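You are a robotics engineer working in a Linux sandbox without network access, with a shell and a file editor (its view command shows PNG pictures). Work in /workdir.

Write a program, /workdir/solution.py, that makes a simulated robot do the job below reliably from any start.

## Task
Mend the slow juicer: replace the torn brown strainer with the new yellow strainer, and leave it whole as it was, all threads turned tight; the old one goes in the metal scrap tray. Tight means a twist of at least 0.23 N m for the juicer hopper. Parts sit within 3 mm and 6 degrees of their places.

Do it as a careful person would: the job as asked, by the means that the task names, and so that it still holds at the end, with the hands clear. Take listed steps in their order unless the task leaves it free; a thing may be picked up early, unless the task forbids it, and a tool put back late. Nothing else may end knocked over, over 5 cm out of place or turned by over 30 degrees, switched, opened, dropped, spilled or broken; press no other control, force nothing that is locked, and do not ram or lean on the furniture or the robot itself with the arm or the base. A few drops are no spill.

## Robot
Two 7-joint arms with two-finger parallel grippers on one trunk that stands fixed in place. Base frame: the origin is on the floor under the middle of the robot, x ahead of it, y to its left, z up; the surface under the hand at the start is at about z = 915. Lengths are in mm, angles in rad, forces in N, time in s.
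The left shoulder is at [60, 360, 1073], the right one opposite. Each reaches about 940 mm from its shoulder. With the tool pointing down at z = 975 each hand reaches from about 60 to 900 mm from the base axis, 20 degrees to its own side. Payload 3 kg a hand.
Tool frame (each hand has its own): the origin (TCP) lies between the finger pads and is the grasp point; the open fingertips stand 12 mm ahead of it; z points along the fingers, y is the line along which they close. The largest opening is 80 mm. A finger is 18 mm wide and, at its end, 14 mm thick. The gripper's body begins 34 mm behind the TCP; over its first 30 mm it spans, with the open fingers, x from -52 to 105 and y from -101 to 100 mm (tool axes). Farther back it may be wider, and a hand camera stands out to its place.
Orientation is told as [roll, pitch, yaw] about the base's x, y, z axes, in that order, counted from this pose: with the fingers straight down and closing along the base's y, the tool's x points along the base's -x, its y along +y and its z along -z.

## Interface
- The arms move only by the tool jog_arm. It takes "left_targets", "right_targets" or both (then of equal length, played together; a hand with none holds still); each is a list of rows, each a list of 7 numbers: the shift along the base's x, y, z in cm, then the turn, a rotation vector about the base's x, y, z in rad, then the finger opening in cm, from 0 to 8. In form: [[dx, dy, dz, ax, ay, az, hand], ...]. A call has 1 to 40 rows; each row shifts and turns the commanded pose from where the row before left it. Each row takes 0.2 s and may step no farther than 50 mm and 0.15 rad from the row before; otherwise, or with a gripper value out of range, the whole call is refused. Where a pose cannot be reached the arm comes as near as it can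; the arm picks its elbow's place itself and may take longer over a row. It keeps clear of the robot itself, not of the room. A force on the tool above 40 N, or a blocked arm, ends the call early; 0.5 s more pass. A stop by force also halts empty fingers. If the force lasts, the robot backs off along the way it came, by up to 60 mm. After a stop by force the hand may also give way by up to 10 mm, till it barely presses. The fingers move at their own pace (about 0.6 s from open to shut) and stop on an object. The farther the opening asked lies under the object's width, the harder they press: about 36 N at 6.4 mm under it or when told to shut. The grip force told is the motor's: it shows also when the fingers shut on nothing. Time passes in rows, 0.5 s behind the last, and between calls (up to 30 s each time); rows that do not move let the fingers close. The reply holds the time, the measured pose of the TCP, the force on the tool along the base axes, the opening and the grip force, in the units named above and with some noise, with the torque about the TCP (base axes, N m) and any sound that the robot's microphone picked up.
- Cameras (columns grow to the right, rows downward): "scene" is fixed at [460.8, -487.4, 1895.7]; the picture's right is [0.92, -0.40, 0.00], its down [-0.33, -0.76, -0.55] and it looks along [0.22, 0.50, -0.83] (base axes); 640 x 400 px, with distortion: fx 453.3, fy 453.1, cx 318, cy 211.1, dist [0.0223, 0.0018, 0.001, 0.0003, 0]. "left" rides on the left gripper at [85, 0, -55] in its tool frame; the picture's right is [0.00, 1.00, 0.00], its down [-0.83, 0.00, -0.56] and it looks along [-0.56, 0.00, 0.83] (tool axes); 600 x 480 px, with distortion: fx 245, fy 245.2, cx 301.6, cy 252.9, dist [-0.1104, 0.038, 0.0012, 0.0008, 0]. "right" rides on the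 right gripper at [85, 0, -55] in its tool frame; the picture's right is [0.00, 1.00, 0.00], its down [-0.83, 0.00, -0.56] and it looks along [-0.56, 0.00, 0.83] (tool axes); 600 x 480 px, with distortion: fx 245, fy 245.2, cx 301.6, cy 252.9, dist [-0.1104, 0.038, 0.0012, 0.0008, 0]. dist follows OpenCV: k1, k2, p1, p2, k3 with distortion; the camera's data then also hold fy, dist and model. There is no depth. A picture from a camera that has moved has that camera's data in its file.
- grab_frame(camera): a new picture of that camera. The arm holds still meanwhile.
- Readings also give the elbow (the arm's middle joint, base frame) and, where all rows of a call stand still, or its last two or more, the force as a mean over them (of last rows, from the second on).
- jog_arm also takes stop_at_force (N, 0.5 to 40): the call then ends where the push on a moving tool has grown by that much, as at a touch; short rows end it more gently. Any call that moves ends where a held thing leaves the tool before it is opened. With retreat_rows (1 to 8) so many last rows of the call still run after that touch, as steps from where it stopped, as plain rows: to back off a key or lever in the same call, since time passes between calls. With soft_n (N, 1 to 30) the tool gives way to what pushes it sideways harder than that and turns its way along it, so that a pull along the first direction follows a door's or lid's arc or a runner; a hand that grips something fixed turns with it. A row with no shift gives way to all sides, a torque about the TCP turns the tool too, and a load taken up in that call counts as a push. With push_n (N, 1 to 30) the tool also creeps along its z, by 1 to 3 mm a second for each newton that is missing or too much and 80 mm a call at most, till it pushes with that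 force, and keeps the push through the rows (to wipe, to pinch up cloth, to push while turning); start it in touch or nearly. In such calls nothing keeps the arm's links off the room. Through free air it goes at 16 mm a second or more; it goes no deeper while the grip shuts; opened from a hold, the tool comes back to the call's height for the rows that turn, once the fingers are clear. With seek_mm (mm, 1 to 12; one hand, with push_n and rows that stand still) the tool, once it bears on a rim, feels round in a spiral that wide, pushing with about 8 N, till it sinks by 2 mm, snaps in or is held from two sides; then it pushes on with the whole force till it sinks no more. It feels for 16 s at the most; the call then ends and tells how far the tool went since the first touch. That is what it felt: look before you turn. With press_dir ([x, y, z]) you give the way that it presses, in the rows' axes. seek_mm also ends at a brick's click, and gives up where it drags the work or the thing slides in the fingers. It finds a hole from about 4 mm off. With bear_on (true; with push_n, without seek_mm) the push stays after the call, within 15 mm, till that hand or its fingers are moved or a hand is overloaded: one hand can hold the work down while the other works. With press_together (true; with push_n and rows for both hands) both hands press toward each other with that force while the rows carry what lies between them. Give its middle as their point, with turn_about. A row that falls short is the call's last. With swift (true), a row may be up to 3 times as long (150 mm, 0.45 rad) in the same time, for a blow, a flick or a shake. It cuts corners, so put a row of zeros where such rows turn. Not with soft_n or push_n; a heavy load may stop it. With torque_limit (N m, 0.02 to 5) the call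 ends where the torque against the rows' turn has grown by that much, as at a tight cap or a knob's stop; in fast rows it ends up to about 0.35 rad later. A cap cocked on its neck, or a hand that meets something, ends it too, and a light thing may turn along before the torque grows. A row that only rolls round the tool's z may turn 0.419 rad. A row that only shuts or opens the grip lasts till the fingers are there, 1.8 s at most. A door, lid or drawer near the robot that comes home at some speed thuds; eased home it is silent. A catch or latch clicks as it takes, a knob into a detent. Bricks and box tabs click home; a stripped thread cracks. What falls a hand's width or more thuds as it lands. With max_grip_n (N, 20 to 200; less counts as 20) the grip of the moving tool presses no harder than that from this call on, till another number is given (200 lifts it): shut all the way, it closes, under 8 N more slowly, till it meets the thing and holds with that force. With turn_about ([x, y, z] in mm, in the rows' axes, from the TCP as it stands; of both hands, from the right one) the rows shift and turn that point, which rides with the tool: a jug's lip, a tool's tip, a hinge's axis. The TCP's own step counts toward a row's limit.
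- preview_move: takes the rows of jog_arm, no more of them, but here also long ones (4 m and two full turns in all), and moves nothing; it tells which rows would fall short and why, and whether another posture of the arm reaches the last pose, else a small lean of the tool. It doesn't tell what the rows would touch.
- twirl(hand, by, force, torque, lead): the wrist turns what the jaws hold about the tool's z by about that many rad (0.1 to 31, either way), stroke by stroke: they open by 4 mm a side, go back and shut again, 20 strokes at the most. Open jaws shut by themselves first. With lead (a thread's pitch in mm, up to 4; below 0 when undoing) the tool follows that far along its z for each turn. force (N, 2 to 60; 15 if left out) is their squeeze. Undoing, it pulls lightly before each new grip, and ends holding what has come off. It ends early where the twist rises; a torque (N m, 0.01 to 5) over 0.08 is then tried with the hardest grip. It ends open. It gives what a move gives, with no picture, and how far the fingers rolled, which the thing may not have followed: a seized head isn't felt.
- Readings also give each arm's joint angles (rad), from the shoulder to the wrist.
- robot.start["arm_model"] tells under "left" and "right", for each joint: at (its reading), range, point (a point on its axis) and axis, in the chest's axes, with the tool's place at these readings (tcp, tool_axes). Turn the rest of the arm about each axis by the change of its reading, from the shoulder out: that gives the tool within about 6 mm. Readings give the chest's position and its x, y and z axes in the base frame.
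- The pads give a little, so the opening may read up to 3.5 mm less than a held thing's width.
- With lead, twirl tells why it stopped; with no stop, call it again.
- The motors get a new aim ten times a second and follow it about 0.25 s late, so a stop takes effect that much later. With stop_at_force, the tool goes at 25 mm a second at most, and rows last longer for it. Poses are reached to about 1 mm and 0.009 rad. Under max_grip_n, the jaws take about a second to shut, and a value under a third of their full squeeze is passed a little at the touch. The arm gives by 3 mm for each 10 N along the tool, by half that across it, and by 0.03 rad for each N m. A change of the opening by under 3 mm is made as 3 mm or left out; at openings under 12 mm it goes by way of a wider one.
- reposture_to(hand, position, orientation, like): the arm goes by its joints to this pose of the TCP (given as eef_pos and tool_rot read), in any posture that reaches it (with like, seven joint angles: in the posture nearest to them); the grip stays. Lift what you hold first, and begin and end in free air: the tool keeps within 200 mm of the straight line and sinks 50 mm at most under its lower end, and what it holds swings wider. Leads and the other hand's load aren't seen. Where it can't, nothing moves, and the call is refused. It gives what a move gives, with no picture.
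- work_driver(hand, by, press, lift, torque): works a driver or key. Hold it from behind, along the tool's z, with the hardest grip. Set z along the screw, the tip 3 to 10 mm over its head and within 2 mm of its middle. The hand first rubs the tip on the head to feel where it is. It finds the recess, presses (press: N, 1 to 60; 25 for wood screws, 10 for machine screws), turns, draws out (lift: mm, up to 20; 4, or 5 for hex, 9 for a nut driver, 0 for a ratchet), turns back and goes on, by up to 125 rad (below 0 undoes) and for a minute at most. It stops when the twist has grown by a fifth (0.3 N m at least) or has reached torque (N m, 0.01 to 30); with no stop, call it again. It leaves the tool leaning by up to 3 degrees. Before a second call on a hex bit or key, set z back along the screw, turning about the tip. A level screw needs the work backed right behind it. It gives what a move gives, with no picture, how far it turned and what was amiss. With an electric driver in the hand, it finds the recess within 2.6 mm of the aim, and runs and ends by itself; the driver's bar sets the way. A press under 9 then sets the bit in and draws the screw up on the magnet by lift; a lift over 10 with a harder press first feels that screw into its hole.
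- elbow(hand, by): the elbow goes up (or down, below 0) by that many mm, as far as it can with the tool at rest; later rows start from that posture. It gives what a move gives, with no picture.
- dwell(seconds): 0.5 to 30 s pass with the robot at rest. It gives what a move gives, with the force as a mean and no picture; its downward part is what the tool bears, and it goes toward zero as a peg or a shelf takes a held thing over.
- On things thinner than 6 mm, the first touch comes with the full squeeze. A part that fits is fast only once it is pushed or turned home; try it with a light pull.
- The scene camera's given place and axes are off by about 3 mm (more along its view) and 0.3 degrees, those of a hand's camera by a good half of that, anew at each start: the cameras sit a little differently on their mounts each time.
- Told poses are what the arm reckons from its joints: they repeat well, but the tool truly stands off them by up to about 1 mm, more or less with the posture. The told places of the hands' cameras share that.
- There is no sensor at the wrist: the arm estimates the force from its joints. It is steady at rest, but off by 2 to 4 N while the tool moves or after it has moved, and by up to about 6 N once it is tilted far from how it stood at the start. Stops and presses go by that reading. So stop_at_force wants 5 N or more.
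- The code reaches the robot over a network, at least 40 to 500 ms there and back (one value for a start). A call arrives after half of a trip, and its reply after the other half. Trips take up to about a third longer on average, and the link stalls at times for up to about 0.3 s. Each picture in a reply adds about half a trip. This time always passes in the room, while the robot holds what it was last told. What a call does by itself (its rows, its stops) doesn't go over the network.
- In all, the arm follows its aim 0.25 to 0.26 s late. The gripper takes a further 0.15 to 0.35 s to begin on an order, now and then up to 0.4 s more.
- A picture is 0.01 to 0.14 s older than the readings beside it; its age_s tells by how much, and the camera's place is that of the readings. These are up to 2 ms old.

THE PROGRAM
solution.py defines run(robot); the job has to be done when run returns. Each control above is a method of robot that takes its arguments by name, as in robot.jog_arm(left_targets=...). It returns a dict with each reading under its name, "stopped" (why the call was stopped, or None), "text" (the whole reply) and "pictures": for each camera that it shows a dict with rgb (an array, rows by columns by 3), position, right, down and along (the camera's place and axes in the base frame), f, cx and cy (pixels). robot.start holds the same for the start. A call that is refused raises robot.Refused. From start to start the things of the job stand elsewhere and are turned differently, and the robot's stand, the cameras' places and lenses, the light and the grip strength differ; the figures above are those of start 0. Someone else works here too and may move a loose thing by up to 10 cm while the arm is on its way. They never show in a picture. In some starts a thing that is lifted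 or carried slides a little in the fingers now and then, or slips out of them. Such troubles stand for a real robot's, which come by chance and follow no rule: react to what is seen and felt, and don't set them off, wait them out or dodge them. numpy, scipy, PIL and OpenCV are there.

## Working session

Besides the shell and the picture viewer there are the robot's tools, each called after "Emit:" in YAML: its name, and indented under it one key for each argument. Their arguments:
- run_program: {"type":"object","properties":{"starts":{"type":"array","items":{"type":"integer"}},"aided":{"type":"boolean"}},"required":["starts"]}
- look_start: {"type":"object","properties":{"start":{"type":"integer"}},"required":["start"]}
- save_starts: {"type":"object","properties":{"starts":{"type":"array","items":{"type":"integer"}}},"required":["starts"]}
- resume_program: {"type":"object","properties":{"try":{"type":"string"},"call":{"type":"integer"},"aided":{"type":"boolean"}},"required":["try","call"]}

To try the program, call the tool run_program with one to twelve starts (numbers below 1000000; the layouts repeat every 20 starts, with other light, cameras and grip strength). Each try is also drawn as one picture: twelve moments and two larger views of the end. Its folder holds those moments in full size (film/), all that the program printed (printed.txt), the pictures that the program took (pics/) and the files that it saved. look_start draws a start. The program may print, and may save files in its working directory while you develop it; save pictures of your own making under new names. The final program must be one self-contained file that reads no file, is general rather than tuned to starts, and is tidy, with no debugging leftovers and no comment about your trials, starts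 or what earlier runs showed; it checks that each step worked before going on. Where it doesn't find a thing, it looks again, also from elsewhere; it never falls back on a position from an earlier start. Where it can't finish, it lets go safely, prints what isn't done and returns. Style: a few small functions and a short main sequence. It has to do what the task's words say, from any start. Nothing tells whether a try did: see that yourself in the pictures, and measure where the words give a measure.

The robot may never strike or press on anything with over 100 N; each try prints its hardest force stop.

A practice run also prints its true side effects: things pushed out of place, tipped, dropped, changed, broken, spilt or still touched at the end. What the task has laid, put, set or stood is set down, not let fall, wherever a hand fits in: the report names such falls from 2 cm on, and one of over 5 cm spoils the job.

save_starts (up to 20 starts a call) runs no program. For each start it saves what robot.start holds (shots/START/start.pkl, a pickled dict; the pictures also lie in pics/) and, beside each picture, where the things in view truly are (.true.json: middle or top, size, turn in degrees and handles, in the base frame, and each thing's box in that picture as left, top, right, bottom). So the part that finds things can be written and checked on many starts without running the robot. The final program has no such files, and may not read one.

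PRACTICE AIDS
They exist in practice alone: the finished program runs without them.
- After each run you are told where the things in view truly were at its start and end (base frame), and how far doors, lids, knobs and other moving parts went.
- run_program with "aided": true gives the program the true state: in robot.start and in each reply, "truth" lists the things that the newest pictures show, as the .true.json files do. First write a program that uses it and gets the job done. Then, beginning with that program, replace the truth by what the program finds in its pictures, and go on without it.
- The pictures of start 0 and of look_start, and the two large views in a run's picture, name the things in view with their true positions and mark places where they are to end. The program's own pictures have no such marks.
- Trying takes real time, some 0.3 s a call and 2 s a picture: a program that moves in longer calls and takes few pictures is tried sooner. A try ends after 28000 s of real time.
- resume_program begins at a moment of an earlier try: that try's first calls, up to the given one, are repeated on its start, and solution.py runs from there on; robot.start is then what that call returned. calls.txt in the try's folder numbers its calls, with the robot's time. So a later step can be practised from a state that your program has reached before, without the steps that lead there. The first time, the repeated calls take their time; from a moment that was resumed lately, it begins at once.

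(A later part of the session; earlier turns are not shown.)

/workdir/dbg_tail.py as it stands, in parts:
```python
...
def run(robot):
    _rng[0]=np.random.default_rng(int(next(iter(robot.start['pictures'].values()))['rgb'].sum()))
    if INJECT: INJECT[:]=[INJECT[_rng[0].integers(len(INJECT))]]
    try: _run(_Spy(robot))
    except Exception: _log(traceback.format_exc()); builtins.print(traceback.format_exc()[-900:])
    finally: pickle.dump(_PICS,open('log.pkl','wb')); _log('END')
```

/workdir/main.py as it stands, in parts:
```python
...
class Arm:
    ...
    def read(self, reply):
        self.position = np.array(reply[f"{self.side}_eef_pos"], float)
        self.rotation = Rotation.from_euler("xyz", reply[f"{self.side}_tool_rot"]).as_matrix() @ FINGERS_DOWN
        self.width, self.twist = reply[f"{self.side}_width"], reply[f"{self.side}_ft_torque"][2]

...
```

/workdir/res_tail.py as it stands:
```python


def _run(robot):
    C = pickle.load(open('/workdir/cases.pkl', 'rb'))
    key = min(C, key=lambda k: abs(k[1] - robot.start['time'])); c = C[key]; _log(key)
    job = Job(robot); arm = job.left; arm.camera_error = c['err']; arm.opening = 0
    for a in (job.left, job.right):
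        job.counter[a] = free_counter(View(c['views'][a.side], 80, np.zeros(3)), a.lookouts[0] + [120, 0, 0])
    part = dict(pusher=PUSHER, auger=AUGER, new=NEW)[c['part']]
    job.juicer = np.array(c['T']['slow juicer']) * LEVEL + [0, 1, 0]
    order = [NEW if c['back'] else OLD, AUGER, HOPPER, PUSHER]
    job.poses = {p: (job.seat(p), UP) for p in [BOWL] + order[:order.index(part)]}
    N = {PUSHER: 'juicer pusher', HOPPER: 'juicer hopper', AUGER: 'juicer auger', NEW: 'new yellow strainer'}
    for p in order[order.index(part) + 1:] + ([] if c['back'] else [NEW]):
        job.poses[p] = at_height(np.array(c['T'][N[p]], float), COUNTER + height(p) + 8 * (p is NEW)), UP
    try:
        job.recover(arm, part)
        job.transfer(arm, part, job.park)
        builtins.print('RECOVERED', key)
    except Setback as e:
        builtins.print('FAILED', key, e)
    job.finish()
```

```bash
cd /workdir && sed -n 1,430p main.py
```

```text
"""Mend the slow juicer: take it apart, swap the torn strainer for the new one, rebuild it.

Lengths are in mm, in the base frame. A thing's pose is the middle of its top and its axis.
Things are found by fitting their outlines to the edges in the hand cameras' pictures.
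"""
from collections import namedtuple
from functools import partial

import cv2
import numpy as np
from scipy.spatial.transform import Rotation

UP = np.array([0.0, 0.0, 1.0])
LEVEL = np.array([1.0, 1.0, 0.0])
FINGERS_DOWN = np.diag([-1.0, 1.0, -1.0])
FINGERTIPS = 12.0  # ahead of the TCP
COUNTER = 915.0
TRAY_FLOOR, TRAY_RIM = COUNTER + 4, COUNTER + 28
SPOUT_TOP, SPOUT_REACH = COUNTER + 160, 118
ASLANT = -0.8  # the hand's lean when it takes a fallen part to stand it up
TIGHT = 0.4  # N m, with a margin over the 0.23 that the hopper needs
THREAD_TURN, THREAD_RISE = 1.6, 1.45  # the hopper's thread: its length in rad, and mm per rad

# profile: (radius, height from the top), foot first; rings: further circles on it;
# shade: a circle on it and the range of its brightness beside the counter's;
# least: the edge match that counts as seen; slack: its freedom in height and tilt;
# round_from: the height from which it is truly round.
Shape = namedtuple("Shape", "profile rings shade least slack round_from", defaults=(-np.inf,))
PLUG = Shape(((20.5, -80), (22.7, -78), (22.7, -25.5), (28.4, -25.4), (28, -20.5), (13, -20), (13, -2), (11.8, -0.4)),
             (), (8, 0, 0.6, 9), 0.4, (2, 0.003))
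FUNNEL = Shape(((73.5, -85), (73.5, -71.5), (27, -53), (27, 0)), ((24.5, 0),), (50, -62, 0, 0.65), 0.45, (4, 0.1))
SCREW = Shape(((20, -72), (25.5, -34), (9, -19), (8.7, -0.8)), (), (5, 0, 0, 0.65), 0.4, (0.3, 0.003), -20)
BASKET = Shape(((30, -72), (30, -64), (47, -10.1), (50, -10), (50, 0)), ((46, 0),), (30, 0, 0, 0.7), 0.6, (5, 0.15))
EMPTY_BOWL = Shape(((69, -84), (16.5, -70), (15.5, -64)), ((69, 0),), (40, -76, 0.5, 9), 0.4, (0.3, 0.003))
WHOLE_LID = FUNNEL._replace(profile=FUNNEL.profile + ((28.4, 0.1), (28, 4.5), (13, 5), (13, 23), (11.8, 24.6)),
                            rings=(), least=0.42, slack=(4, 0.003))

# seat: the height of its top in the juicer; entry: how far above that it first meets the juicer;
# grip: the TCP's height from its top; loose, firm: finger openings (cm); width: the reading when held;
# fallen: the tilt of its axis and the height of its top when it lies on its side.
# The strainers are held from inside, by spreading the fingers against the rim.
Part = namedtuple("Part", "name shape seat entry grip loose firm width fallen", defaults=(0,) * 6)
BOWL = Part("bowl", EMPTY_BOWL, COUNTER + 205)
OLD = Part("torn strainer", BASKET, COUNTER + 203, 10, 1, 4.5, 7, 63.3, (1.26, 51))
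NEW = OLD._replace(name="new strainer")
AUGER = Part("auger", SCREW, COUNTER + 213, 24, -6, 4.5, 0, 17.2, (1.38, 34))
HOPPER = Part("hopper", FUNNEL, COUNTER + 280, 10, -17, 8, 0, 54)
PUSHER = Part("pusher", PLUG, COUNTER + 305, 55, -4.5, 5, 0, 24.3, (1.46, 31))


class Setback(Exception):
    """A step went wrong; it may be tried again."""


# ---------------------------------------------------------------- geometry

def unit(vector):
    return vector / np.linalg.norm(vector, axis=-1, keepdims=True)


def apart(a, b):
    return np.linalg.norm(np.subtract(a, b)[..., :2], axis=-1)


def at_height(point, z):
    return point * LEVEL + z * UP


def heading(vector):
    return np.arctan2(vector[..., 1], vector[..., 0])


def turn(vector):
    return Rotation.from_rotvec(vector).as_matrix()


def tipped_to(axis):
    """The least turn that takes the vertical to this axis."""
    return turn(np.cross(UP, axis) / np.sinc(np.arccos(np.clip(axis[2], -1, 1)) / np.pi))


def turn_between(start, end):
    return Rotation.from_matrix(end @ start.T).as_rotvec()


def tilted_axes(tilt, count):
    return [turn(UP * a) @ [np.sin(tilt), 0, np.cos(tilt)] for a in np.arange(count) * 2 * np.pi / count]


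def lies(axis):
    return axis[2] < 0.6


def grid(half, step):
    line = np.arange(-half + step / 2, half, step)
    return np.stack(np.meshgrid(line, line, [0.0], indexing="ij"), -1).reshape(-1, 3)


def height(part):
    return -part.shape.profile[0][1]


def radius(part):
    return max(r for r, _ in part.shape.profile + part.shape.rings)


# ---------------------------------------------------------------- seeing

def sample(image, uv):
    uv = uv.astype(np.float32)
    return cv2.remap(image, uv[..., 0], uv[..., 1], cv2.INTER_LINEAR)


class View:
    """A hand camera's picture with its colours, its edge directions and its lens."""

    def __init__(self, picture, opening, correction):
        self.picture, self.opening = picture, opening
        self.eye = np.array(picture["position"], float) + correction
        self.axes = np.array([picture[k] for k in ("right", "down", "along")], float)
        lab = cv2.cvtColor(picture["rgb"].astype(np.float32) / 255, cv2.COLOR_RGB2Lab) * np.float32([1, 1.5, 1.5])
        self.lab = cv2.GaussianBlur(lab, (0, 0), 0.7)
        clear = self.shows(np.dstack(np.indices(lab.shape[:2])[::-1]))
        self.brightness = np.percentile(lab[clear, 0], 75)
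        gy, gx = np.gradient(cv2.GaussianBlur(lab, (0, 0), 1.2), axis=(0, 1))
        xx, yy, xy = (gx * gx).sum(2), (gy * gy).sum(2), (gx * gy).sum(2)
        doubled = np.dstack([xx - yy, 2 * xy]) * (clear / (xx + yy + 1))[..., None]
        self.directions = cv2.GaussianBlur(doubled.astype(np.float32), (0, 0), 1.2)

    def project(self, points):
        lens = self.picture
        rays = (points - self.eye) @ self.axes.T
        x, y = (np.clip(rays[..., k] / np.maximum(rays[..., 2], 1), -3, 3) for k in (0, 1))
        k1, k2, p1, p2, k3 = lens["dist"]
        r2 = x * x + y * y
        gain = 1 + r2 * (k1 + r2 * (k2 + r2 * k3))
        u = x * gain + 2 * p1 * x * y + p2 * (r2 + 2 * x * x)
        v = y * gain + 2 * p2 * x * y + p1 * (r2 + 2 * y * y)
        return np.stack([lens["f"] * u + lens["cx"], lens["fy"] * v + lens["cy"]], -1)

    def shows(self, uv):
        """Which of these pixels lie in the picture and are not covered by the hand."""
        u, v = uv[..., 0], uv[..., 1]
        below = v - self.picture["cy"]
        between_fingers = (abs(u - self.picture["cx"]) < 1.1 * self.opening) & (below < 165)
        return (u > 4) & (u < self.lab.shape[1] - 4) & (v > 4) & ((below < 61) | between_fingers)

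    def normals(self, points, tangents):
        return unit(self.project(points + 0.1 * tangents) - self.project(points) + 1e-9)[:, ::-1] * [1, -1]

    def match(self, points, tangents, shifts):
        """How well the picture's edges run along this outline (-1 to 1), for each shift of it."""
        a, b = self.normals(points, tangents).T
        seen = sample(self.directions, self.project(points + shifts[:, None]))
        return (seen * np.c_[a * a - b * b, 2 * a * b]).sum(2).mean(1)

    def nearest_edges(self, uv, normals, span):
        """How far along each normal the next edge lies (px), and whether there is one."""
        steps = np.arange(-span - 1, span + 1.1, 0.5)
        lines = uv[:, None] + steps[:, None] * normals[:, None]
        aside = 1.5 * normals[:, None, ::-1] * [1, -1]
        colour = sum(sample(self.lab, lines + k * aside) for k in (-1, 0, 1)) / 3
        slope = np.linalg.norm(colour[:, 2:] - colour[:, :-2], axis=2)
        before, here, after, steps = slope[:, :-2], slope[:, 1:-1], slope[:, 2:], steps[2:-2]
        peaks = here * ((here >= before) & (here >= after))
        best = np.arange(len(uv)), np.argmax(peaks * np.exp(-(steps / span) ** 2), 1)
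        fraction = 0.25 * (before - after)[best] / np.minimum((before - 2 * here + after)[best], -1e-6)
        return steps[best[1]] + fraction, peaks[best] > 1.2

    def shade_fits(self, shape, top, axis):
        r, z, low, high = shape.shade
        circle = top + z * axis + r * np.array(tilted_axes(np.pi / 2, 16)) @ tipped_to(axis).T
        return low < np.median(sample(self.lab, self.project(circle[None]))[..., 0]) / self.brightness < high


def outline(shape, top, axis, eye):
    """Points and tangents along those edges of a round thing that the eye can see."""
    frame = tipped_to(axis)
    eye = (eye - top) @ frame
    rows = [(r, a, z, 1, 0, 0) for r, z in shape.profile + shape.rings
            for a in np.linspace(0, 2 * np.pi, int(12 + 1.2 * r), endpoint=False)]
    for (r0, z0), (r1, z1) in zip(shape.profile, shape.profile[1:]):
        flare = (r1 - r0) / (z1 - z0)
        grazing = (r0 - flare * (z0 - eye[2])) / (np.hypot(eye[0], eye[1]) + 1e-6)
        if abs(grazing) < 1:
            rows += [(r0 + flare * (z - z0), heading(eye) + side * np.arccos(grazing), z, 0, flare, 1)
                     for z in np.arange(z0 + 2, z1, 3) for side in (-1, 1)]
    r, a, z, around, out, up = np.array(rows).T
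    points = np.c_[r * np.cos(a), r * np.sin(a), z]
    tangents = np.c_[out * np.cos(a) - around * np.sin(a), out * np.sin(a) + around * np.cos(a), up]
    radii, heights = np.array(shape.profile).T
    rays = points[:, None] + np.arange(1, 120, 2)[:, None] * unit(eye - points)[:, None]
    seen = ~(apart(rays, UP) < np.interp(rays[..., 2], heights, radii, 0, 0) - 0.3).any(1)
    return top + points[seen] @ frame.T, tangents[seen] @ frame.T


def tray_outline(middle, yaw, _eye):
    """Points and tangents along the rim and the floor of the square tray."""
    side = np.array([(half, along, z) for half, z in ((74, 0), (66, TRAY_FLOOR - TRAY_RIM))
                     for along in np.linspace(-52, 52, 10)])
    frames = [turn(UP * (yaw + k * np.pi / 2)) for k in range(4)]
    return middle + np.vstack([side @ f.T for f in frames]), np.repeat([f[:, 1] for f in frames], len(side), 0)


def search(view, edges, centre, half, variants, step=3):
    """(match, place, variant) for the best place in each tile of a level square, best first."""
    tile = min(half, 30)
    shifts, peaks = grid(tile, step), []
    for middle in centre + grid(half, 2 * tile):
        for variant in variants:
            matches = view.match(*edges(middle, variant, view.eye), shifts)
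            peaks.append((matches.max(), middle + shifts[matches.argmax()], variant))
    return sorted(peaks, key=lambda peak: -peak[0])


def fit(view, shape, top, axis, slack, spans):
    """Pull a pose onto the edges near it. slack: its freedom sideways, in height and in tilt."""
    scale = np.repeat(slack, (2, 1, 2))
    across = tipped_to(axis)[:, :2]
    change, now_top, now_axis = np.zeros(5), top, axis
    for span in spans:
        points, tangents = outline(shape, now_top, now_axis, view.eye)
        uv, normals = view.project(points), view.normals(points, tangents)
        miss, good = view.nearest_edges(uv, normals, span)
        good &= view.shows(uv) & ((points - now_top) @ now_axis > shape.round_from)
        motions = list(np.eye(3)) + [np.cross(about, points - now_top) for about in across.T]
        slopes = np.array([((view.project(points + 1e-3 * s * m) - uv) * normals).sum(1) * 1e3
                           for m, s in zip(motions, scale)]).T
        step = np.zeros(5)
        for _ in range(5):
            weights = 0.1 * good / (1 + ((miss - slopes @ step) * 3 / span) ** 2) ** 2
            step = np.linalg.solve(slopes.T * weights @ slopes + np.eye(5), slopes.T @ (weights * miss) - change)
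        change += step
        now_top, now_axis = top + (change * scale)[:3], turn(across @ (change * scale)[3:]) @ axis
    points, tangents = outline(shape, now_top, now_axis, view.eye)
    in_sight = max(view.shows(view.project(points)).mean(), 0.6)
    return view.match(points, tangents, np.zeros((1, 3)))[0] / in_sight, now_top, now_axis


def best_fit(view, shape, guesses, slack):
    """The best (top, axis) that any of the guesses leads to, or None if none is good enough."""
    fits = [fit(view, shape, top, axis, slack, spans)
            for top, axis in guesses for spans in ((3, 2, 2), (8, 6, 4, 3, 2, 2))]
    score, *pose = max(fits, key=lambda f: f[0], default=(0,))
    return tuple(pose) if score > shape.least else None


def locate(view, shape, centre, half, taken=(), axes=None):
    """The pose of a thing whose top lies in a level square, but in none of the taken (middle, radius)."""
    edges = partial(outline, shape)
    axes = axes or [UP] + (tilted_axes(0.26, 8) if shape.slack[1] > 0.05 else [])
    peaks = [(top, axis) for _, top, axis in search(view, edges, centre, half, axes)[:200]
             if view.shade_fits(shape, top, axis) and all(apart(top, middle) > r for middle, r in taken)]
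    guesses = [search(view, edges, top, 3, [axis], step=1)[0][1:] for top, axis in peaks[:8]]
    return best_fit(view, shape, guesses, (6, *shape.slack))


def locate_fallen(view, part, centre, half, taken=()):
    tilt, z = part.fallen
    shape = part.shape._replace(least=min(part.shape.least - 0.04, 0.42), slack=(2, 0.1), round_from=-np.inf)
    return locate(view, shape, at_height(centre, COUNTER + z), half, taken, tilted_axes(tilt, 24))


def locate_tray(view, centre, half, least):
    score, middle, _ = search(view, tray_outline, at_height(centre, TRAY_RIM), half, np.radians(range(0, 90, 6)))[0]
    return middle if score > least else None


def free_counter(view, centre, half=480, step=4):
    """Places on the counter, and how much bare counter lies all round each."""
    places = at_height(centre, COUNTER) + grid(half, step)
    uv = view.project(places).reshape(2 * half // step, -1, 2)
    colour = cv2.GaussianBlur(cv2.medianBlur(sample(view.lab, uv), 5), (0, 0), 1)
    slope = np.linalg.norm(np.dstack(np.gradient(colour, axis=(0, 1))), axis=2)
    bare = np.pad(view.shows(uv) & (slope < 2), 1).astype(np.uint8)
    _, labels, sizes, _ = cv2.connectedComponentsWithStats(bare, connectivity=4)
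    counter = labels == 1 + np.argmax(sizes[1:, cv2.CC_STAT_AREA])
    return places, step * cv2.distanceTransform(counter.astype(np.uint8), cv2.DIST_L2, 5)[1:-1, 1:-1].ravel()


# ---------------------------------------------------------------- one arm

class Arm:
    def __init__(self, robot, side):
        self.robot, self.side = robot, side
        self.sign = 1 if side == "left" else -1
        self.shoulder = np.array([60, 360 * self.sign, 1073.0])
        self.lookouts = [np.array([x, y * self.sign, COUNTER + 415]) for x, y in ((480, 300), (560, 160), (540, 480))]
        self.spins = self.sign * 0.3 * np.arange(-10, 2)  # those that leave the wrist room to turn a thread
        self.opening, self.camera_error = 8.0, np.zeros(3)
        self.load = self.load_top = self.load_axis = None  # what is held, and its pose in the tool's frame
        self.spin, self.rest = 0.0, None  # how the hand was spun to take it, and where it may be put down
        self.blocked = []  # the poses on the way to which the hand has met something
        self.read(robot.start)

    def read(self, reply):
        self.position = np.array(reply[f"{self.side}_eef_pos"], float)
        self.rotation = Rotation.from_euler("xyz", reply[f"{self.side}_tool_rot"]).as_matrix() @ FINGERS_DOWN
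        self.width, self.twist = reply[f"{self.side}_width"], reply[f"{self.side}_ft_torque"][2]

    def jog(self, rows, **options):
        """Play the rows; returns whether they were stopped."""
        for first in range(0, len(rows), 40):
            targets = np.array(rows[first:first + 40], float).tolist()
            reply = self.robot.jog_arm(**{f"{self.side}_targets": targets}, **options)
            self.read(reply)
            if self.load and abs(self.width - self.load.width) > 3.5:
                name, self.load = self.load.name, None
                raise Setback(f"the {name} slipped out of the fingers")
            if reply["stopped"]:
                return True
        return False

    def move(self, goal, rotation=None, step=20, floor=None, touch=None):
        """Go straight to a pose, but not under the floor. With touch (N), returns whether it touched."""
        rotation = self.rotation if rotation is None else rotation
        for _ in range(2):
            swing = turn_between(self.rotation, rotation)
            count = 1 + int(max(np.linalg.norm(goal - self.position) / step, np.linalg.norm(swing) / 0.12))
            rows, place, facing = [], self.position, self.rotation
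            for share in np.arange(1, count + 1) / count:
                to = self.position + share * (goal - self.position)
                to[2] = max(to[2], floor(to) if floor else 0)
                leaning = self.leaning(to, turn(share * swing) @ self.rotation)
                shift, twist = (to - place) / 10, turn_between(facing, leaning)
                parts = 1 + int(max(np.linalg.norm(shift) / 4, np.linalg.norm(twist) / 0.145))
                rows += [[*shift / parts, *twist / parts, self.opening]] * parts
                place, facing = to, leaning
            if self.jog(rows, **({"stop_at_force": touch} if touch else {})):
                if touch:
                    return True
                break
            if np.linalg.norm(place - self.position) < 5:
                return False
        raise Setback(f"the {self.side} hand did not get where it was sent")

    def settle(self, goal, rotation, tip=np.zeros(3)):
        """Go to a pose and trim it until the tip (a point in the tool's frame) is truly over its place."""
        self.move(goal, rotation)
        for _ in range(4):
            miss = (goal + rotation @ tip - self.position - self.rotation @ tip) * LEVEL
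            if np.linalg.norm(miss) < 0.6:
                return
            self.move(self.position + miss)

    def fingers(self, *openings):
        self.opening = openings[-1]
        rows = [[0] * 6 + [opening] for opening in openings + openings[-1:]]
        if self.jog(rows):
            self.jog(rows[-2:])

    def release(self):
        """Let go of the load where it stands; returns the pose of it."""
        part, self.load = self.load, None
        pose = self.position + self.rotation @ self.load_top, self.rotation @ self.load_axis
        if part.firm < part.loose:
            self.fingers(part.loose)
            return pose
        start, inward = self.position + 1.5 * UP, -self.rotation @ self.load_axis
        self.move(start)  # spread fingers push down as they close, so ease them off
        self.fingers(*np.linspace(part.firm, part.loose, 6)[1:])
        for _ in range(4):  # a rim that clings to a finger is felt, and comes off, when the hand dips
            if not self.move(start + 10 * inward, step=3, touch=9):
                break
            self.move(start - 5 * inward)
        return pose

    def screw(self, angle, sink=0.0):
        """Aim that much lower, then turn along the hopper's thread; returns the twist felt."""
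        count = 1 + int(abs(angle) / 0.12)
        self.jog([[0, 0, -sink / 10, 0, 0, 0, self.opening]]
                 + [[0, 0, THREAD_RISE * angle / count / 10, 0, 0, angle / count, self.opening]] * count)
        return self.twist

    def look(self):
        self.jog([[0] * 6 + [self.opening]])
        picture = self.robot.grab_frame(camera=self.side)["pictures"][self.side]
        return View(picture, self.width, self.rotation @ self.camera_error)

    def measure_load(self, view):
        """Update the pose of the load in the fingers; returns how far down them it has slid."""
        part = self.load
        if part is not AUGER:  # the fingers hide the auger's only round end
            axis = self.rotation @ self.load_axis
            beside = self.rotation @ (self.load_top - (self.load_top @ self.load_axis) * self.load_axis)
            guesses = [(self.position + beside - z * axis, axis) for z in np.arange(part.grip, FINGERTIPS + 1, 3)]
            pose = best_fit(view, part.shape, guesses, (2, 3, 0.04))
            if not pose:
                return np.inf
            self.load_top, self.load_axis = (pose[0] - self.position) @ self.rotation, pose[1] @ self.rotation
        return self.position[2] - self.load_height() - part.grip

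    def load_height(self):
        return (self.position + self.rotation @ self.load_top)[2]

    def outward(self, point):
        return unit((point - self.shoulder) * LEVEL)

    def facing(self, point, spin=0.0, lean=0.0):
        """Fingers down at a point, spun from looking outward, and leaning about the line they close on."""
        return Rotation.from_euler("ZY", [heading(self.outward(point)) + spin, -lean]).as_matrix() @ FINGERS_DOWN

    def spin_of(self, point, ahead):
        """The spin, within the wrist's range, at which the hand's short side looks this way."""
        return self.sign * ((self.sign * (heading(ahead) - heading(self.outward(point))) + 3.9) % (2 * np.pi) - 3.9)

    def wrist(self, point, rotation):
        flange = point - 207 * rotation[:, 2]
        return flange + 88 * rotation @ unit((self.shoulder - flange) @ rotation * LEVEL)

    def reaches(self, point, rotation):
        return np.linalg.norm(self.wrist(point, rotation) - self.shoulder) < 708

    def hull(self, point, rotation):
        """Middles and radii of balls that cover the hand, its camera and the forearm at this pose."""
        hand = point + np.array([[0, 65, -75], [0, -65, -75], [70, 0, -80], [0, 0, -140], [0, 0, -207]]) @ rotation.T
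        wrist = self.wrist(point, rotation)
        elbow = self.shoulder + 0.4 * (wrist - self.shoulder) * LEVEL + 200 * UP
        return np.vstack([hand, np.linspace(wrist, elbow, 8)]), np.r_[[42] * 4, 60, [90] * 8]

    def was_blocked(self, point, rotation):
        return any(apart(point, there) < 40 and np.allclose(rotation, way, atol=0.2) for there, way in self.blocked)

    def leaning(self, point, rotation):
        """This rotation, with the fingers swung outward as far as the reach demands."""
        for lean in np.arange(0, 0.7, 0.02):
            leaning = turn(lean * np.cross(self.outward(point), UP)) @ rotation
            if self.reaches(point, leaning):
                return leaning
        raise Setback(f"a place is out of the {self.side} arm's reach")
```

```bash
cd /workdir && sed -n 430,860p main.py
```

```text
        raise Setback(f"a place is out of the {self.side} arm's reach")

    def holding_at(self, top, spin=0.0):
        """The tool's pose that holds the load upright with its top at this point."""
        level = tipped_to(self.rotation @ self.load_axis).T @ self.rotation
        rotation = turn(UP * (heading(self.outward(top)) + self.spin + spin - heading(-level[:, 0]))) @ level
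        return top - rotation @ self.load_top, rotation


# ---------------------------------------------------------------- the job

class Job:
    def __init__(self, robot):
        self.left, self.right = Arm(robot, "left"), Arm(robot, "right")
        self.poses = {}  # where each part that is not in a hand was last known to be
        self.counter = {}  # the bare places within each arm's sight
        self.juicer = self.tray = None

    def in_juicer(self, top):
        return apart(top, self.juicer) < 60 and top[2] > BOWL.seat - 40

    def seat(self, part):
        return at_height(self.juicer, part.seat)

    def floor(self, points, part=None):
        """The lowest height at which the TCP may pass these points, with or without a part in the hand."""
        stack = max(top[2] for other, (top, _) in self.poses.items() if other is not part)
        hanging = FINGERTIPS + (height(part) if part else 10)
        return hanging + np.interp(apart(points, self.juicer), [165, 265], [stack + 8, COUNTER + 115])

    def crowding(self, arm, part, place, rotation):
        """How deep the hand or the forearm would come into the room that the juicer and the other parts need."""
        balls, radii = arm.hull(place, rotation)
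        things = [(top, radius(other)) for other, (top, _) in self.poses.items() if other is not part]
        things.append((at_height(self.juicer, SPOUT_TOP), SPOUT_REACH))
        return max(0, *(np.max(radii + np.minimum(r - apart(balls, top), top[2] - balls[:, 2])) for top, r in things))

    def clearest(self, arm, part, ways):
        """The key of that (reluctance, place, rotation) in reach which is least crowded and least disliked."""
        costs = {key: reluctance + 0.02 * self.crowding(arm, part, *pose) + 2 * arm.was_blocked(*pose)
                 for key, (reluctance, *pose) in ways.items() if arm.reaches(*pose)}
        if min(costs.values(), default=np.inf) > 2:
            raise Setback(f"the hand has no room at the {part.name}")
        return min(costs, key=costs.get)

    def travel(self, arm, goal, rotation):
        """Up, across and down again, clear of the juicer and of what stands on the counter."""
        floor = partial(self.floor, part=arm.load)
        spins = arm.spin_of(arm.position, -arm.rotation[:, 0]), arm.spin_of(goal, -rotation[:, 0])
        if apart(goal, arm.position) > 30 or np.ptp(spins) > 2.5:
            if arm.position[2] < floor(arm.position) - 2:
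                arm.move(at_height(arm.position, floor(arm.position)))
            if np.ptp(spins) > 2.5:  # the shortest turn could run the wrist into its stop
                arm.move(arm.position, arm.facing(arm.position, np.mean(spins)))
            arm.move(goal, rotation, floor=floor)
        there = np.linalg.norm(goal - arm.position) < 3 and np.allclose(rotation, arm.rotation, atol=0.02)
        if not there and arm.move(goal, rotation, touch=15):
            arm.blocked.append((goal, rotation))
            arm.move(arm.position + 30 * UP)
            raise Setback(f"something is in the {arm.side} hand's way")

    def withdraw(self, arm):
        if self.poses:
            self.travel(arm, arm.lookouts[0], FINGERS_DOWN)

    def scan(self, arm, finder, name):
        """Look from one high place after another until the finder has a result."""
        for lookout in arm.lookouts:
            arm.move(lookout, FINGERS_DOWN)
            view, centre = arm.look(), lookout + [120, 0, 0]
            if arm not in self.counter:
                self.counter[arm] = free_counter(view, centre)
            found = finder(view, centre)
            if found is not None:
                return found
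        raise Setback(f"the {name} was not found")

    def survey(self):
        self.tray = self.scan(self.right, partial(locate_tray, half=330, least=0.72), "scrap tray")
        self.right.move(self.right.lookouts[0], FINGERS_DOWN)
        spare = self.scan(self.left, lambda view, centre: locate(
            view, BASKET._replace(least=0.65), at_height(centre, COUNTER + 78), 330), NEW.name)
        self.juicer, _ = self.scan(self.left, lambda view, centre: locate(
            view, WHOLE_LID, at_height(centre, HOPPER.seat), 330), "juicer")
        self.poses = {part: (self.seat(part), UP) for part in (BOWL, OLD, AUGER, HOPPER, PUSHER)}
        self.poses[NEW] = spare[0], UP
        self.calibrate(self.left, WHOLE_LID, self.seat(HOPPER), 62)

    def calibrate(self, arm, shape, top, above):
        """See the juicer from three sides; that tells its axis from the error in the camera's place."""
        shape, level, equations, sightings = shape._replace(slack=(5, 0.003)), top[2], [], []
        for spin in (1.4, 0, -1.4) * 2:
            place = at_height(top, level + above) - 25 * arm.outward(top)
            self.travel(arm, place, arm.facing(place, spin))
            view = arm.look()
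            found = locate(view, shape, top, 30) or locate(view, shape, top, 120)
            if not found:
                continue
            top = found[0]
            equations.append(np.c_[np.eye(3)[:, :2], -arm.rotation])
            sightings.append(top - level * UP)
            matrix, seen = np.vstack(equations[-3:]), np.concatenate(sightings[-3:])
            solution = np.linalg.lstsq(matrix, seen, rcond=None)[0]
            if len(sightings) >= 3 and np.abs(matrix @ solution - seen).max() < 3:
                arm.camera_error = arm.camera_error + solution[2:]
                return self.shift_juicer(np.r_[solution[:2], 0])
        raise Setback("no three close views of the juicer agree")

    def shift_juicer(self, place):
        for part, (top, axis) in self.poses.items():
            if self.in_juicer(top):
                self.poses[part] = top + (place - self.juicer) * LEVEL, axis
        self.juicer = place

    def look_over(self, arm, top):
        """Views of the surroundings of a place: from right above it, then from beside that."""
        for aside in ([0, 0], [-90, 0], [0, 130], [0, -130]):
            place = top + turn(UP * heading(arm.outward(top))) @ [*aside, 90 if self.in_juicer(top) else 150]
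            place[2] = max(place[2], self.floor(place) + 25)
            self.travel(arm, place, arm.facing(place))
            yield arm.look()

    def others(self, part):
        """The patches of counter on which the other parts stand."""
        return [(top, radius(other) + radius(part) - 10) for other, (top, _) in self.poses.items()
                if other is not part and (other is BOWL or not self.in_juicer(top))]

    def spot(self, view, part, near):
        """A part's pose anywhere near a point: in its seat, standing on the counter or lying there."""
        return ((apart(near, self.juicer) < 120 and locate(view, part.shape, self.seat(part), 30))
                or locate(view, part.shape, at_height(near, COUNTER + height(part)), 240, self.others(part))
                or (part.fallen and locate_fallen(view, part, near, 240, self.others(part))))

    def find_again(self, arm, part):
        top, _ = self.poses[part]
        for view in self.look_over(arm, top):
            found = self.spot(view, part, top)
            if found:
                return found
        raise Setback(f"the {part.name} was not found")

    def find_juicer_again(self, arm):
        part = next(p for p in (HOPPER, NEW, OLD, BOWL) if p in self.poses and self.in_juicer(self.poses[p][0]))
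        for view in self.look_over(arm, self.seat(part)):
            found = locate(view, part.shape, self.seat(part), 150)
            if found:
                return self.shift_juicer(found[0])
        raise Setback("the juicer was not found")

    def note(self, part, pose):
        """Record a part's pose and tell whether it is seated; the wide ones then show where the juicer stands."""
        top, axis = pose
        wide = radius(part) > 40
        seated = apart(top, self.juicer) < (40 if wide else 4) and abs(top[2] - part.seat) < 2.2 and axis[2] > 0.998
        if seated and wide:
            self.shift_juicer(top * LEVEL)
        self.poses[part] = pose
        return seated

    def stance(self, arm, part):
        """Choose how to hold a part: within reach at both ends of its way, and clear of the juicer."""
        top, axis = self.poses[part]
        on_counter = not self.in_juicer(top) and not lies(axis)
        arm.rest = at_height(top, COUNTER) if on_counter else self.free_place(arm, part)
        if lies(axis):  # from aslant it can be stood up at once, from above only moved and turned round
            facing = partial(arm.facing, top, arm.spin_of(top, axis))
            ways = [(0, top, facing(ASLANT))]
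            if part.shape is not BASKET:
                ways += [(0.1 + 0.3 * np.hypot(lean, roll), top, turn(roll * axis) @ facing(lean))
                         for lean in (-0.35, 0, 0.35) for roll in (-0.4, 0, 0.4)]
            return ways[self.clearest(arm, part, dict(enumerate(ways)))][2]
        ends = top + 22 * UP, arm.rest + (height(part) + 22) * UP, at_height(self.juicer, self.floor(self.juicer, part))
        ways = {(spin, lean): (abs(lean) + 0.15 * abs(spin), top + part.grip * UP, arm.facing(top, spin, lean))
                for spin in arm.spins for lean in 0.05 * np.arange(-9, 10)
                if all(arm.reaches(end, arm.facing(end, spin, lean)) for end in ends)}
        arm.spin, lean = self.clearest(arm, part, ways)
        return tipped_to(axis) @ arm.facing(top, arm.spin, lean)

    def approach(self, arm, part):
        """Hover over a part, following it until a close look confirms its pose; returns the tool's rotation."""
        for _ in range(6):
            top, axis = self.poses[part]
            rotation = self.stance(arm, part)
            self.travel(arm, top + (55 * UP + 20 * axis if lies(axis) else 44 * axis + 15 * rotation[:, 0]), rotation)
            view = arm.look()
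            close = not lies(axis) and locate(view, part.shape, top, 30)
            if not close and self.in_juicer(top):
                self.find_juicer_again(arm)
                continue
            close = close or self.spot(view, part, top)
            self.note(part, close or self.find_again(arm, part))
            if close and np.linalg.norm(close[0] - top) < 5 and np.linalg.norm(close[1] - axis) < 0.1:
                return turn(np.cross(axis, close[1])) @ rotation
        raise Setback(f"the {part.name} could not be pinned down")

    def pick(self, arm, part):
        arm.fingers(part.loose)
        rotation = self.approach(arm, part)
        top, axis = self.poses[part]
        self.travel(arm, top + 22 * axis, rotation)
        arm.settle(top + 22 * axis, rotation)
        arm.move(top + part.grip * axis, step=4, touch=10)
        if np.linalg.norm(top + part.grip * axis - arm.position) > 3:
            raise Setback(f"the fingers met something on their way to the {part.name}")
        arm.fingers(part.firm)
        if abs(arm.width - part.width) > 3:
            raise Setback(f"the fingers missed the {part.name}")
        del self.poses[part]
        arm.load, arm.load_axis = part, unit(axis @ arm.rotation * [1, 0, 1])  # the fingers have centred it
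        arm.load_top = (top - arm.position) @ arm.rotation * [1, 0, 1]
        if part is HOPPER and self.in_juicer(top):
            arm.screw(0.2, sink=4)  # pressed down, the juicer stays put while the thread comes loose
            arm.screw(THREAD_TURN, sink=-4)
        start = arm.position
        self.lift(arm, part.entry + 5 if self.in_juicer(top) else 20)
        if not lies(axis) and (arm.measure_load(arm.look()) > 6 or part.width - arm.width > 1.7):
            arm.move(start, step=3, touch=7)
            arm.release()
            self.poses[part] = top, axis
            raise Setback(f"the {part.name} has slid in the fingers")

    def lift(self, arm, rise):
        part = arm.load
        if arm.move(arm.position + rise * UP, step=5, touch=15):
            self.poses[part] = arm.release()
            raise Setback(f"the {part.name} did not come free")

    def free_place(self, arm, part):
        """A bare place for a part: roomy, in easy reach, back from the edge and well clear of the juicer."""
        places, room = self.counter[arm]
        for middle, least in self.others(part):
            room = np.minimum(room, apart(places, middle) - least + radius(part) - 20)
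        room = room - radius(part)
        away, reach = apart(places, self.juicer), apart(places, arm.shoulder)
        merit = (np.minimum(room, 30) - 0.2 * np.maximum(reach - 740, 0) - 0.3 * np.maximum(620 - reach, 0)
                 + 0.04 * np.minimum(away, 480) - 0.1 * np.maximum(away - 520, 0))
        merit[(room < 8) | (reach > 810) | (reach < 350) | (away < 240)] = -np.inf
        if merit.max() == -np.inf:
            raise Setback(f"there is no room for the {part.name}")
        return places[merit.argmax()]

    def set_down(self, arm, ground):
        """Lower the load until it stands on the ground at this point, and let go."""
        part = arm.load
        top = ground + height(part) * UP
        self.travel(arm, *arm.holding_at(top + 36 * UP))
        if not arm.move(arm.position - 48 * UP, step=3, touch=7):
            raise Setback(f"the {part.name} met no ground")
        self.poses[part] = at_height(arm.release()[0], top[2]), UP
        arm.move(arm.position + 45 * UP)

    def park(self, arm):
        self.set_down(arm, arm.rest)

    def put_right(self, arm):
        """Stand a fallen load up; if it is held from above, lay it so that it can be taken from aslant."""
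        part, arm.spin = arm.load, 0.0
        if arm.load_axis[2] < -0.7:
            top = arm.rest + height(part) * UP
            arm.spin = self.clearest(arm, part, {s: (0.1 * abs(s), *arm.holding_at(top, s)) for s in arm.spins})
            return self.park(arm)
        tilt, z = part.fallen
        top = arm.rest + z * UP
        spin = self.clearest(arm, part, {s: (0.1 * np.cos(s), top, arm.facing(top, s, ASLANT)) for s in arm.spins})
        lean = np.arccos(-arm.load_axis[2]) - tilt
        self.travel(arm, top + 40 * UP - 30 * arm.facing(top, spin)[:, 0], arm.facing(top, spin, lean))
        arm.move(arm.position - 55 * UP, step=3, touch=7)
        self.poses[part] = arm.release()
        arm.move(arm.position + 45 * UP)

    def scrap(self, arm):
        for _ in range(5):
            self.travel(arm, *arm.holding_at(at_height(self.tray, COUNTER + 200)))
            view = arm.look()
            arm.measure_load(view)
            expected, self.tray = self.tray, locate_tray(view, self.tray, 150, 0.42)
            if self.tray is None:
                self.tray = expected
                raise Setback("the scrap tray was not seen under the hand")
            if apart(self.tray, expected) < 12:
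                break
        self.set_down(arm, at_height(self.tray, TRAY_FLOOR))
        self.poses[OLD] = self.find_again(arm, OLD)
        if not self.scrapped(arm):
            raise Setback("the torn strainer is not in the tray")

    def scrapped(self, arm):
        """Whether the torn strainer, where it was last seen, is within the tray."""
        top, axis = self.poses[OLD]
        middle = top - axis * height(OLD) / 2
        if apart(middle, self.tray) > 100 or self.in_juicer(top):
            return False
        trays = (locate_tray(view, self.tray, 120, 0.42) for view in self.look_over(arm, top))
        self.tray = next((tray for tray in trays if tray is not None), self.tray)
        return apart(middle, self.tray) < 30

    def insert(self, arm):
        """Lower the load into its seat in the juicer; where it catches, lift it and aim anew."""
        part = arm.load
        spin = THREAD_TURN if part is HOPPER else 0.0
        over = self.floor(self.juicer, part) - part.grip
        deep_enough = part.seat + (part.entry - 4 if part is AUGER else part.entry / 2 + 1)
        self.travel(arm, *arm.holding_at(at_height(self.juicer, over)))
        arm.move(*arm.holding_at(at_height(self.juicer, over), spin))
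        for nudge in ([0, 0], [0, 0], [1.3, 0], [-1.3, 0], [0, 1.3], [0, -1.3]):
            view = arm.look()
            if arm.measure_load(view) == np.inf:
                raise Setback(f"the {part.name} sits askew in the fingers")
            neck = part is PUSHER and best_fit(view, FUNNEL, [(self.seat(HOPPER), UP)], (3, 0.5, 0.003))
            seat = at_height(neck[0] if neck else self.juicer, part.seat) + [*nudge, 0]
            ready = arm.holding_at(seat + (part.entry + 8) * UP, spin)
            touched = arm.move(*ready, step=5, touch=7)
            if not touched:
                arm.settle(*ready, arm.load_top - height(part) * arm.load_axis)
                touched = arm.move(arm.position - (part.entry + 15) * UP, step=3, touch=7)
            if arm.load_height() > deep_enough:
                arm.measure_load(arm.look())
            if touched and arm.load_height() < deep_enough:
                return
            self.lift(arm, over - arm.load_height())
        raise Setback(f"the {part.name} does not go into its seat")

    def tighten(self, arm):
        """Press the hopper down and screw it on; returns whether the twist rose enough over the loose thread's."""
        loose = np.mean([arm.screw(-THREAD_TURN / 4, sink) for sink in (5, 0, 0)])
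        twists = [arm.screw(-THREAD_TURN / 4 - 0.06, sink=1)]
        for _ in range(5):
            twists.append(arm.screw(-0.06, sink=1))
            if np.mean(twists[-2:]) - loose > TIGHT:
                return True
        return False

    def install(self, arm):
        part = arm.load
        self.insert(arm)
        fast = part is not HOPPER or self.tighten(arm)
        arm.release()
        self.poses[part] = self.seat(part), UP
        arm.move(at_height(arm.position, part.seat + 44))
        rotation = arm.facing(self.juicer, arm.spin)
        arm.move(self.seat(part) + 44 * UP + 15 * rotation[:, 0], rotation)
        found = locate(arm.look(), part.shape, self.seat(part), 30)
        if not (found and self.note(part, found) and fast):
            raise Setback(f"the {part.name} is not {'seated' if fast else 'tight'}")

    def transfer(self, arm, part, deliver):
        """Pick a part up and deliver it; after a setback, free the hand, look again and start anew."""
        reason = "it kept falling over"
        for _ in range(8):
            try:
                self.pick(arm, part)
                if not lies(arm.rotation @ arm.load_axis):
                    return deliver(arm)
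                self.put_right(arm)
            except Setback as setback:
                reason = setback
                self.recover(arm, part)
                if part is OLD and self.scrapped(arm):
                    return
        raise Setback(reason)

    def recover(self, arm, part):
        if arm.load:
            self.park(arm)
            self.find_juicer_again(arm)
            return
        arm.fingers(part.loose)
        lost = part not in self.poses
        if lost:
            top = self.seat(part) if self.in_juicer(arm.position) else at_height(arm.position, COUNTER + height(part))
            self.poses[part] = top, UP
        arm.move(at_height(arm.position, max(arm.position[2], self.poses[part][0][2] + 44)))
        if lost:
            self.poses[part] = self.find_again(arm, part)

    def discard_old(self):
        """The arm on the tray's side takes the torn strainer out."""
        self.withdraw(self.left)
        self.calibrate(self.right, BASKET, self.seat(OLD), 48)
        self.transfer(self.right, OLD, self.scrap)
        self.withdraw(self.right)
        self.find_juicer_again(self.left)

    def finish(self):
        """Put down whatever is still held and take the hands away."""
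        for arm in (self.left, self.right):
            try:
                if arm.load:
                    self.park(arm)
                self.withdraw(arm)
            except (Setback, arm.robot.Refused) as setback:
                print(f"The {arm.side} hand is not clear: {setback}.")


def run(robot):
    job = Job(robot)
    steps = [("find the juicer, the new strainer and the tray", job.survey)]
    steps += [(f"take the {part.name} off", partial(job.transfer, job.left, part, job.park))
              for part in (PUSHER, HOPPER, AUGER)]
    steps += [("put the torn strainer in the tray", job.discard_old)]
    steps += [(f"fit the {part.name}", partial(job.transfer, job.left, part, job.install))
              for part in (NEW, AUGER, HOPPER, PUSHER)]
    try:
        while steps:
            steps[0][1]()
            steps.pop(0)
    except (Setback, robot.Refused) as reason:
        print(f"Stopped because {reason}. Not done: {'; '.join(name for name, _ in steps)}.")
    job.finish()
```

```bash
cd /workdir && python - <<'E'
s=open('dbg_tail.py').read()
s=s.replace("int(next(iter(robot.start['pictures'].values()))['rgb'].sum())","int(sum(int(p['rgb'].sum()) for p in (robot.start.get('pictures') or {}).values()))")
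open('dbg_tail.py','w').write(s)
E
cat main.py dbg_tail.py res_tail.py > solution.py; cat ed.py; cat mkcases.py; cat t22.py; cat t23.py; cat t21.py; cat t20.py; cat rs.sh
```

```text
s=open('main.py').read()
def rep(a,b,n=1):
    global s
    assert s.count(a)==n,(a,s.count(a))
    s=s.replace(a,b)
def between(a,b,new):
    global s
    i=s.index(a); j=s.index(b,i); s=s[:i]+new+s[j:]
def done(): open('main.py','w').write(s)
import pickle,glob,json,cv2,numpy as np,t10
from main import *
C=[('022_start53','pusher',32,0),('026_start0','auger',167,1),('026_start1','auger',156,1),('026_start12','pusher',212,1),('026_start2','auger',165,1),
('026_start3','new',126,1),('026_start4','pusher',210,1),('026_start5','pusher',227,1),('026_start8','new',131,1),('027_start11','auger',159,1),('027_start14','auger',89,0),
('027_start15','pusher',215,1),('027_start2','pusher',32,0),('027_start9','auger',163,1),('028_start18','pusher',33,0),('028_start19','auger',162,1),('028_start22','auger',165,1),
('028_start9','auger',161,1),('029_start11','auger',166,1),('029_start28','pusher',212,1),('040_start110','auger',162,1),('040_start118','pusher',225,1),('040_start113','pusher',33,0)]
K={'040_start110':{'slow juicer':[616,63.5,0],'juicer pusher':[747,541,0],'juicer hopper':[798,229,0]},'040_start118':{'slow juicer':[543.5,109,0]},'040_start113':{'slow juicer':[574,84,0],'new yellow strainer':[539,371,960]}}
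out={}
for run,part,call,back in C:
    t=float([l.split() for l in open(f'runs/{run}/calls.txt')][call-1][1]); views={}
    if run in K:
        T=K[run]; err=np.zeros(3)
        for side in ('right','left'):
            f=sorted(x for x in glob.glob(f'runs/{run}/pics/*_{side}.json') if '000_' not in x)[0]
            j=json.load(open(f)); j['rgb']=cv2.imread(f[:-4]+'png')[...,::-1].copy(); views[side]=j
    else:
        P=t10.pics('runs/'+run); T={}
        for e in P:
            if e['call']<=call:
                T.update({k:x['centre'] for k,x in e['T'].items() if 'centre' in x})
                if e['p'][1]>0 and e['err'].any() and abs(e['width']-63)>4 and 'err0' not in views: views['err0']=e['err']
        err=views.pop('err0')
        for side,sg in (('right',-1),('left',1)): views[side]={k:v for k,v in next(e for e in P if e['p'][1]*sg>0)['pic'].items() if k!='png'}
    out[run,t]=dict(part=part,back=back,T=T,err=err,views=views)
    print(run,call,t,err.round(1),end='; ')
pickle.dump(out,open('cases.pkl','wb'))
from t10 import *
import json,time
def dataset():
    D=[]
    for run in sorted(glob.glob('runs/02[2-9]_*')):
        try: P=pics(run)
        except Exception as ex: continue
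        seen=set()
        for e in P:
            for n,part in (('juicer auger',AUGER),('juicer pusher',PUSHER)):
                t=e['T'].get(n)
                if t and t['tilt']>45 and t['centre'][2]<960 and t['centre'][2]>915 and abs(e['width']-part.width)>5:
                    v=view(e); c=np.array(t['centre'])
                    key=(n,tuple((c/10).round()),tuple((v.eye/25).round()))
                    if key in seen: continue
                    seen.add(key)
                    if v.shows(v.project(c[None]+np.array([[0,0,0],[30,0,0],[-30,0,0],[0,30,0],[0,-30,0]]))).all():
                        D.append(dict(run=run[5:],name=e['name'],part=part.name,c=c,tilt=t['tilt'],pic={k:w for k,w in e['pic'].items() if k!='png'},width=e['width'],corr=e['R']@e['err'],T=e['T']))
    for run,part,c,names,w in (('040_start110','auger',[626,441,942],'205 227 232',45),('040_start118','pusher',[852,238,941],'266 270 282',50)):
        for n in names.split():
            j=json.load(open(f'runs/{run}/pics/{n}_left.json')); j['rgb']=cv2.imread(f'runs/{run}/pics/{n}_left.png')[...,::-1].copy()
            D.append(dict(run=run,name=n,part=part,c=np.array(c,float),tilt=80,pic=j,width=w,corr=np.zeros(3),T={}))
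    return D
if __name__=='__main__':
    D=dataset(); pickle.dump(D,open('fallen.pkl','wb')); print(len(D))
    ims=[]
    for d in D:
        v=View(d['pic'],d['width'],d['corr']); uv=v.project(d['c'][None])[0]; dist=np.linalg.norm(d['c']-v.eye)
        s=int(245*75/dist); im=cv2.getRectSubPix(d['pic']['rgb'],(2*s,2*s),tuple(map(float,uv))); im=cv2.resize(im,(150,150))
        cv2.putText(im,f"{len(ims)} {dist:.0f}",(2,12),0,0.45,(0,0,255),1); ims.append(im)
    save(ims,12)
    print([(k,d['run'][:3]+d['run'][9:],d['name'],d['tilt']) for k,d in enumerate(D)])
import pickle,time,sys,numpy as np
import main
from main import *
from multiprocessing import Pool
D=pickle.load(open('fallen.pkl','rb'))
D[52]['c']=np.array([652,438,942.])
def one(k):
    d=D[k]; part=AUGER if d['part']=='auger' else PUSHER
    v=View(d['pic'],d['width'],d['corr']); rng=np.random.default_rng(k)
    taken=[(np.array(t['centre']),r+radius(part)-10) for n,r in (('juicer hopper',73),('slow juicer',69),('new yellow strainer',50)) for t in [d['T'].get(n)] if t]
    out=f"{k:2} {d['part'][:3]} d={np.linalg.norm(d['c']-v.eye):3.0f}"
    for centre,half,tk in ((d['c'],60,taken),(d['c']+rng.uniform(-100,100,3),240,taken),(d['c']+rng.uniform(-100,100,3),240,taken+[(d['c'],80)])):
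        sc=[]
        bf=main.best_fit
        def spy(view,shape,g,slack):
            p=bf(view,shape._replace(least=-9),g,slack) if g else None
            if p: sc.append(fit(view,shape,*p,slack,())[0])
            return p
        main.best_fit=spy; t=time.time(); p=locate_fallen(v,part,centre,half,tk); t=time.time()-t; main.best_fit=bf
        out+=' | '+('%.2f e=%3.0f'%(sc[0],np.linalg.norm(p[0]-p[1]*height(part)/2-d['c'])) if p else 'none      ')
    return out+' %.0fs'%t
if __name__=='__main__':
    with Pool(2) as p:
        for o in p.imap(one,range(len(D))): print(o,flush=True)
import sys,cv2,numpy as np
from vis import save
run=sys.argv[1]; ims=[]
for n in sys.argv[3:]:
    im=cv2.imread(f'{run}/pics/{n}_left.png')[...,::-1].copy()[:420]
    cv2.putText(im,n,(5,20),0,0.7,(255,255,0),2); ims.append(im)
save(ims,3,'pics/'+sys.argv[2]+'.png')
import sys,glob,json,re,numpy as np
run=sys.argv[1]; lo=int(sys.argv[2]); hi=int(sys.argv[3]) if len(sys.argv)>3 else 999
calls=[l.split() for l in open(run+'/calls.txt')]
g=[c for c in calls if c[3]=='grab_frame']
fs=sorted(f for f in glob.glob(run+'/pics/*.json') if '000_' not in f and 'true' not in f)
print(len(g),len(fs))
for c,f in zip(g,fs):
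    j=json.load(open(f))
    if lo<=int(c[0])<=hi: print(c[0],c[1],f.split('/')[-1][:-5],np.round(j['position']),np.round(j['along'],2))
#!/bin/bash
for r in runs/$1_*; do echo ${r#runs/} $(grep -E "find_|NOFIT|SETBACK|Trace|stand_up" $r/out.txt | cut -c1-70 | tr '\n' ';') TW $(grep TWIST $r/out.txt | tail -n +3 | awk '{printf "%s ",$2}'); done
```

Emit:
resume_program:
  try: "040_start110"
  call: 162
  aided: true

```text
start 110: the program ran to its end; ended at 334 s after 30 calls; force stops 0; side effects: none; picture: runs/044_start110/film.png
truly, at the start (base frame, mm): slow juicer middle [616.0, 63.0, 1017.0], turned -95.0 degrees; new yellow strainer middle [633.0, 348.0, 960.0], turned 28.0 degrees; juicer pusher middle [616.0, 65.0, 1180.0], turned -95.0 degrees; juicer hopper middle [616.0, 65.0, 1152.0], turned -95.0 degrees; torn brown strainer middle [616.0, 65.0, 1082.0], turned -95.0 degrees; scrap tray top [541.0, -207.0, 919.0], turned -88.0 degrees; small white board middle [609.0, 325.0, 919.0], turned -83.0 degrees; orange t-shirt middle [573.0, 569.0, 947.0], its own corners (two of the hem, then the upper outer ends) [[494.0, 565.0, 916.0], [566.0, 573.0, 916.0], [622.0, 471.0, 916.0], [518.0, 646.0, 916.0]], the middle of its top edge [657.0, 546.0, 920.0], 20% lying open
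truly, at the end (base frame, mm): slow juicer middle [616.0, 63.0, 1017.0], turned -95.0 degrees; new yellow strainer middle [617.0, 65.0, 1082.0], turned 10.0 degrees; juicer auger middle [682.0, 441.0, 942.0], turned -93.0 degrees; juicer pusher middle [747.0, 541.0, 955.0], turned -97.0 degrees; juicer hopper middle [798.0, 229.0, 957.0], turned -78.0 degrees; torn brown strainer middle [545.0, -211.0, 955.0], turned -103.0 degrees; scrap tray top [541.0, -207.0, 919.0], turned -88.0 degrees; metal scrap tray middle [541.0, -207.0, 929.0], turned -88.0 degrees; small white board middle [609.0, 325.0, 919.0], turned -83.0 degrees
truly, parts that move: salad spinner lid turns from 0 (shut) to 100 (open) degrees: -0 at the start, -0 to -0 on the way, -0 at the end; salad spinner basket turns from 0 (shut) to 90 (open) degrees: 0 at the start, 0 to 0 on the way, 0 at the end; hand coffee mill crank turns from 0 (shut) to 360 (open) degrees: 0 at the start, 0 to 0 on the way, 0 at the end; salad spinner crank turns from 0 (shut) to 360 (open) degrees: -0 at the start, -0 to -0 on the way, -0 at the end
setback: the hand has no room at the auger
setback: the hand has no room at the auger
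setback: the hand has no room at the auger
setback: the hand has no room at the auger
setback: the hand has no room at the auger
setback: the hand has no room at the auger
setback: the hand has no room at the auger
setback: the hand has no room at the auger
FAILED ('040_start110', 295.2) the hand has no room at the auger
```

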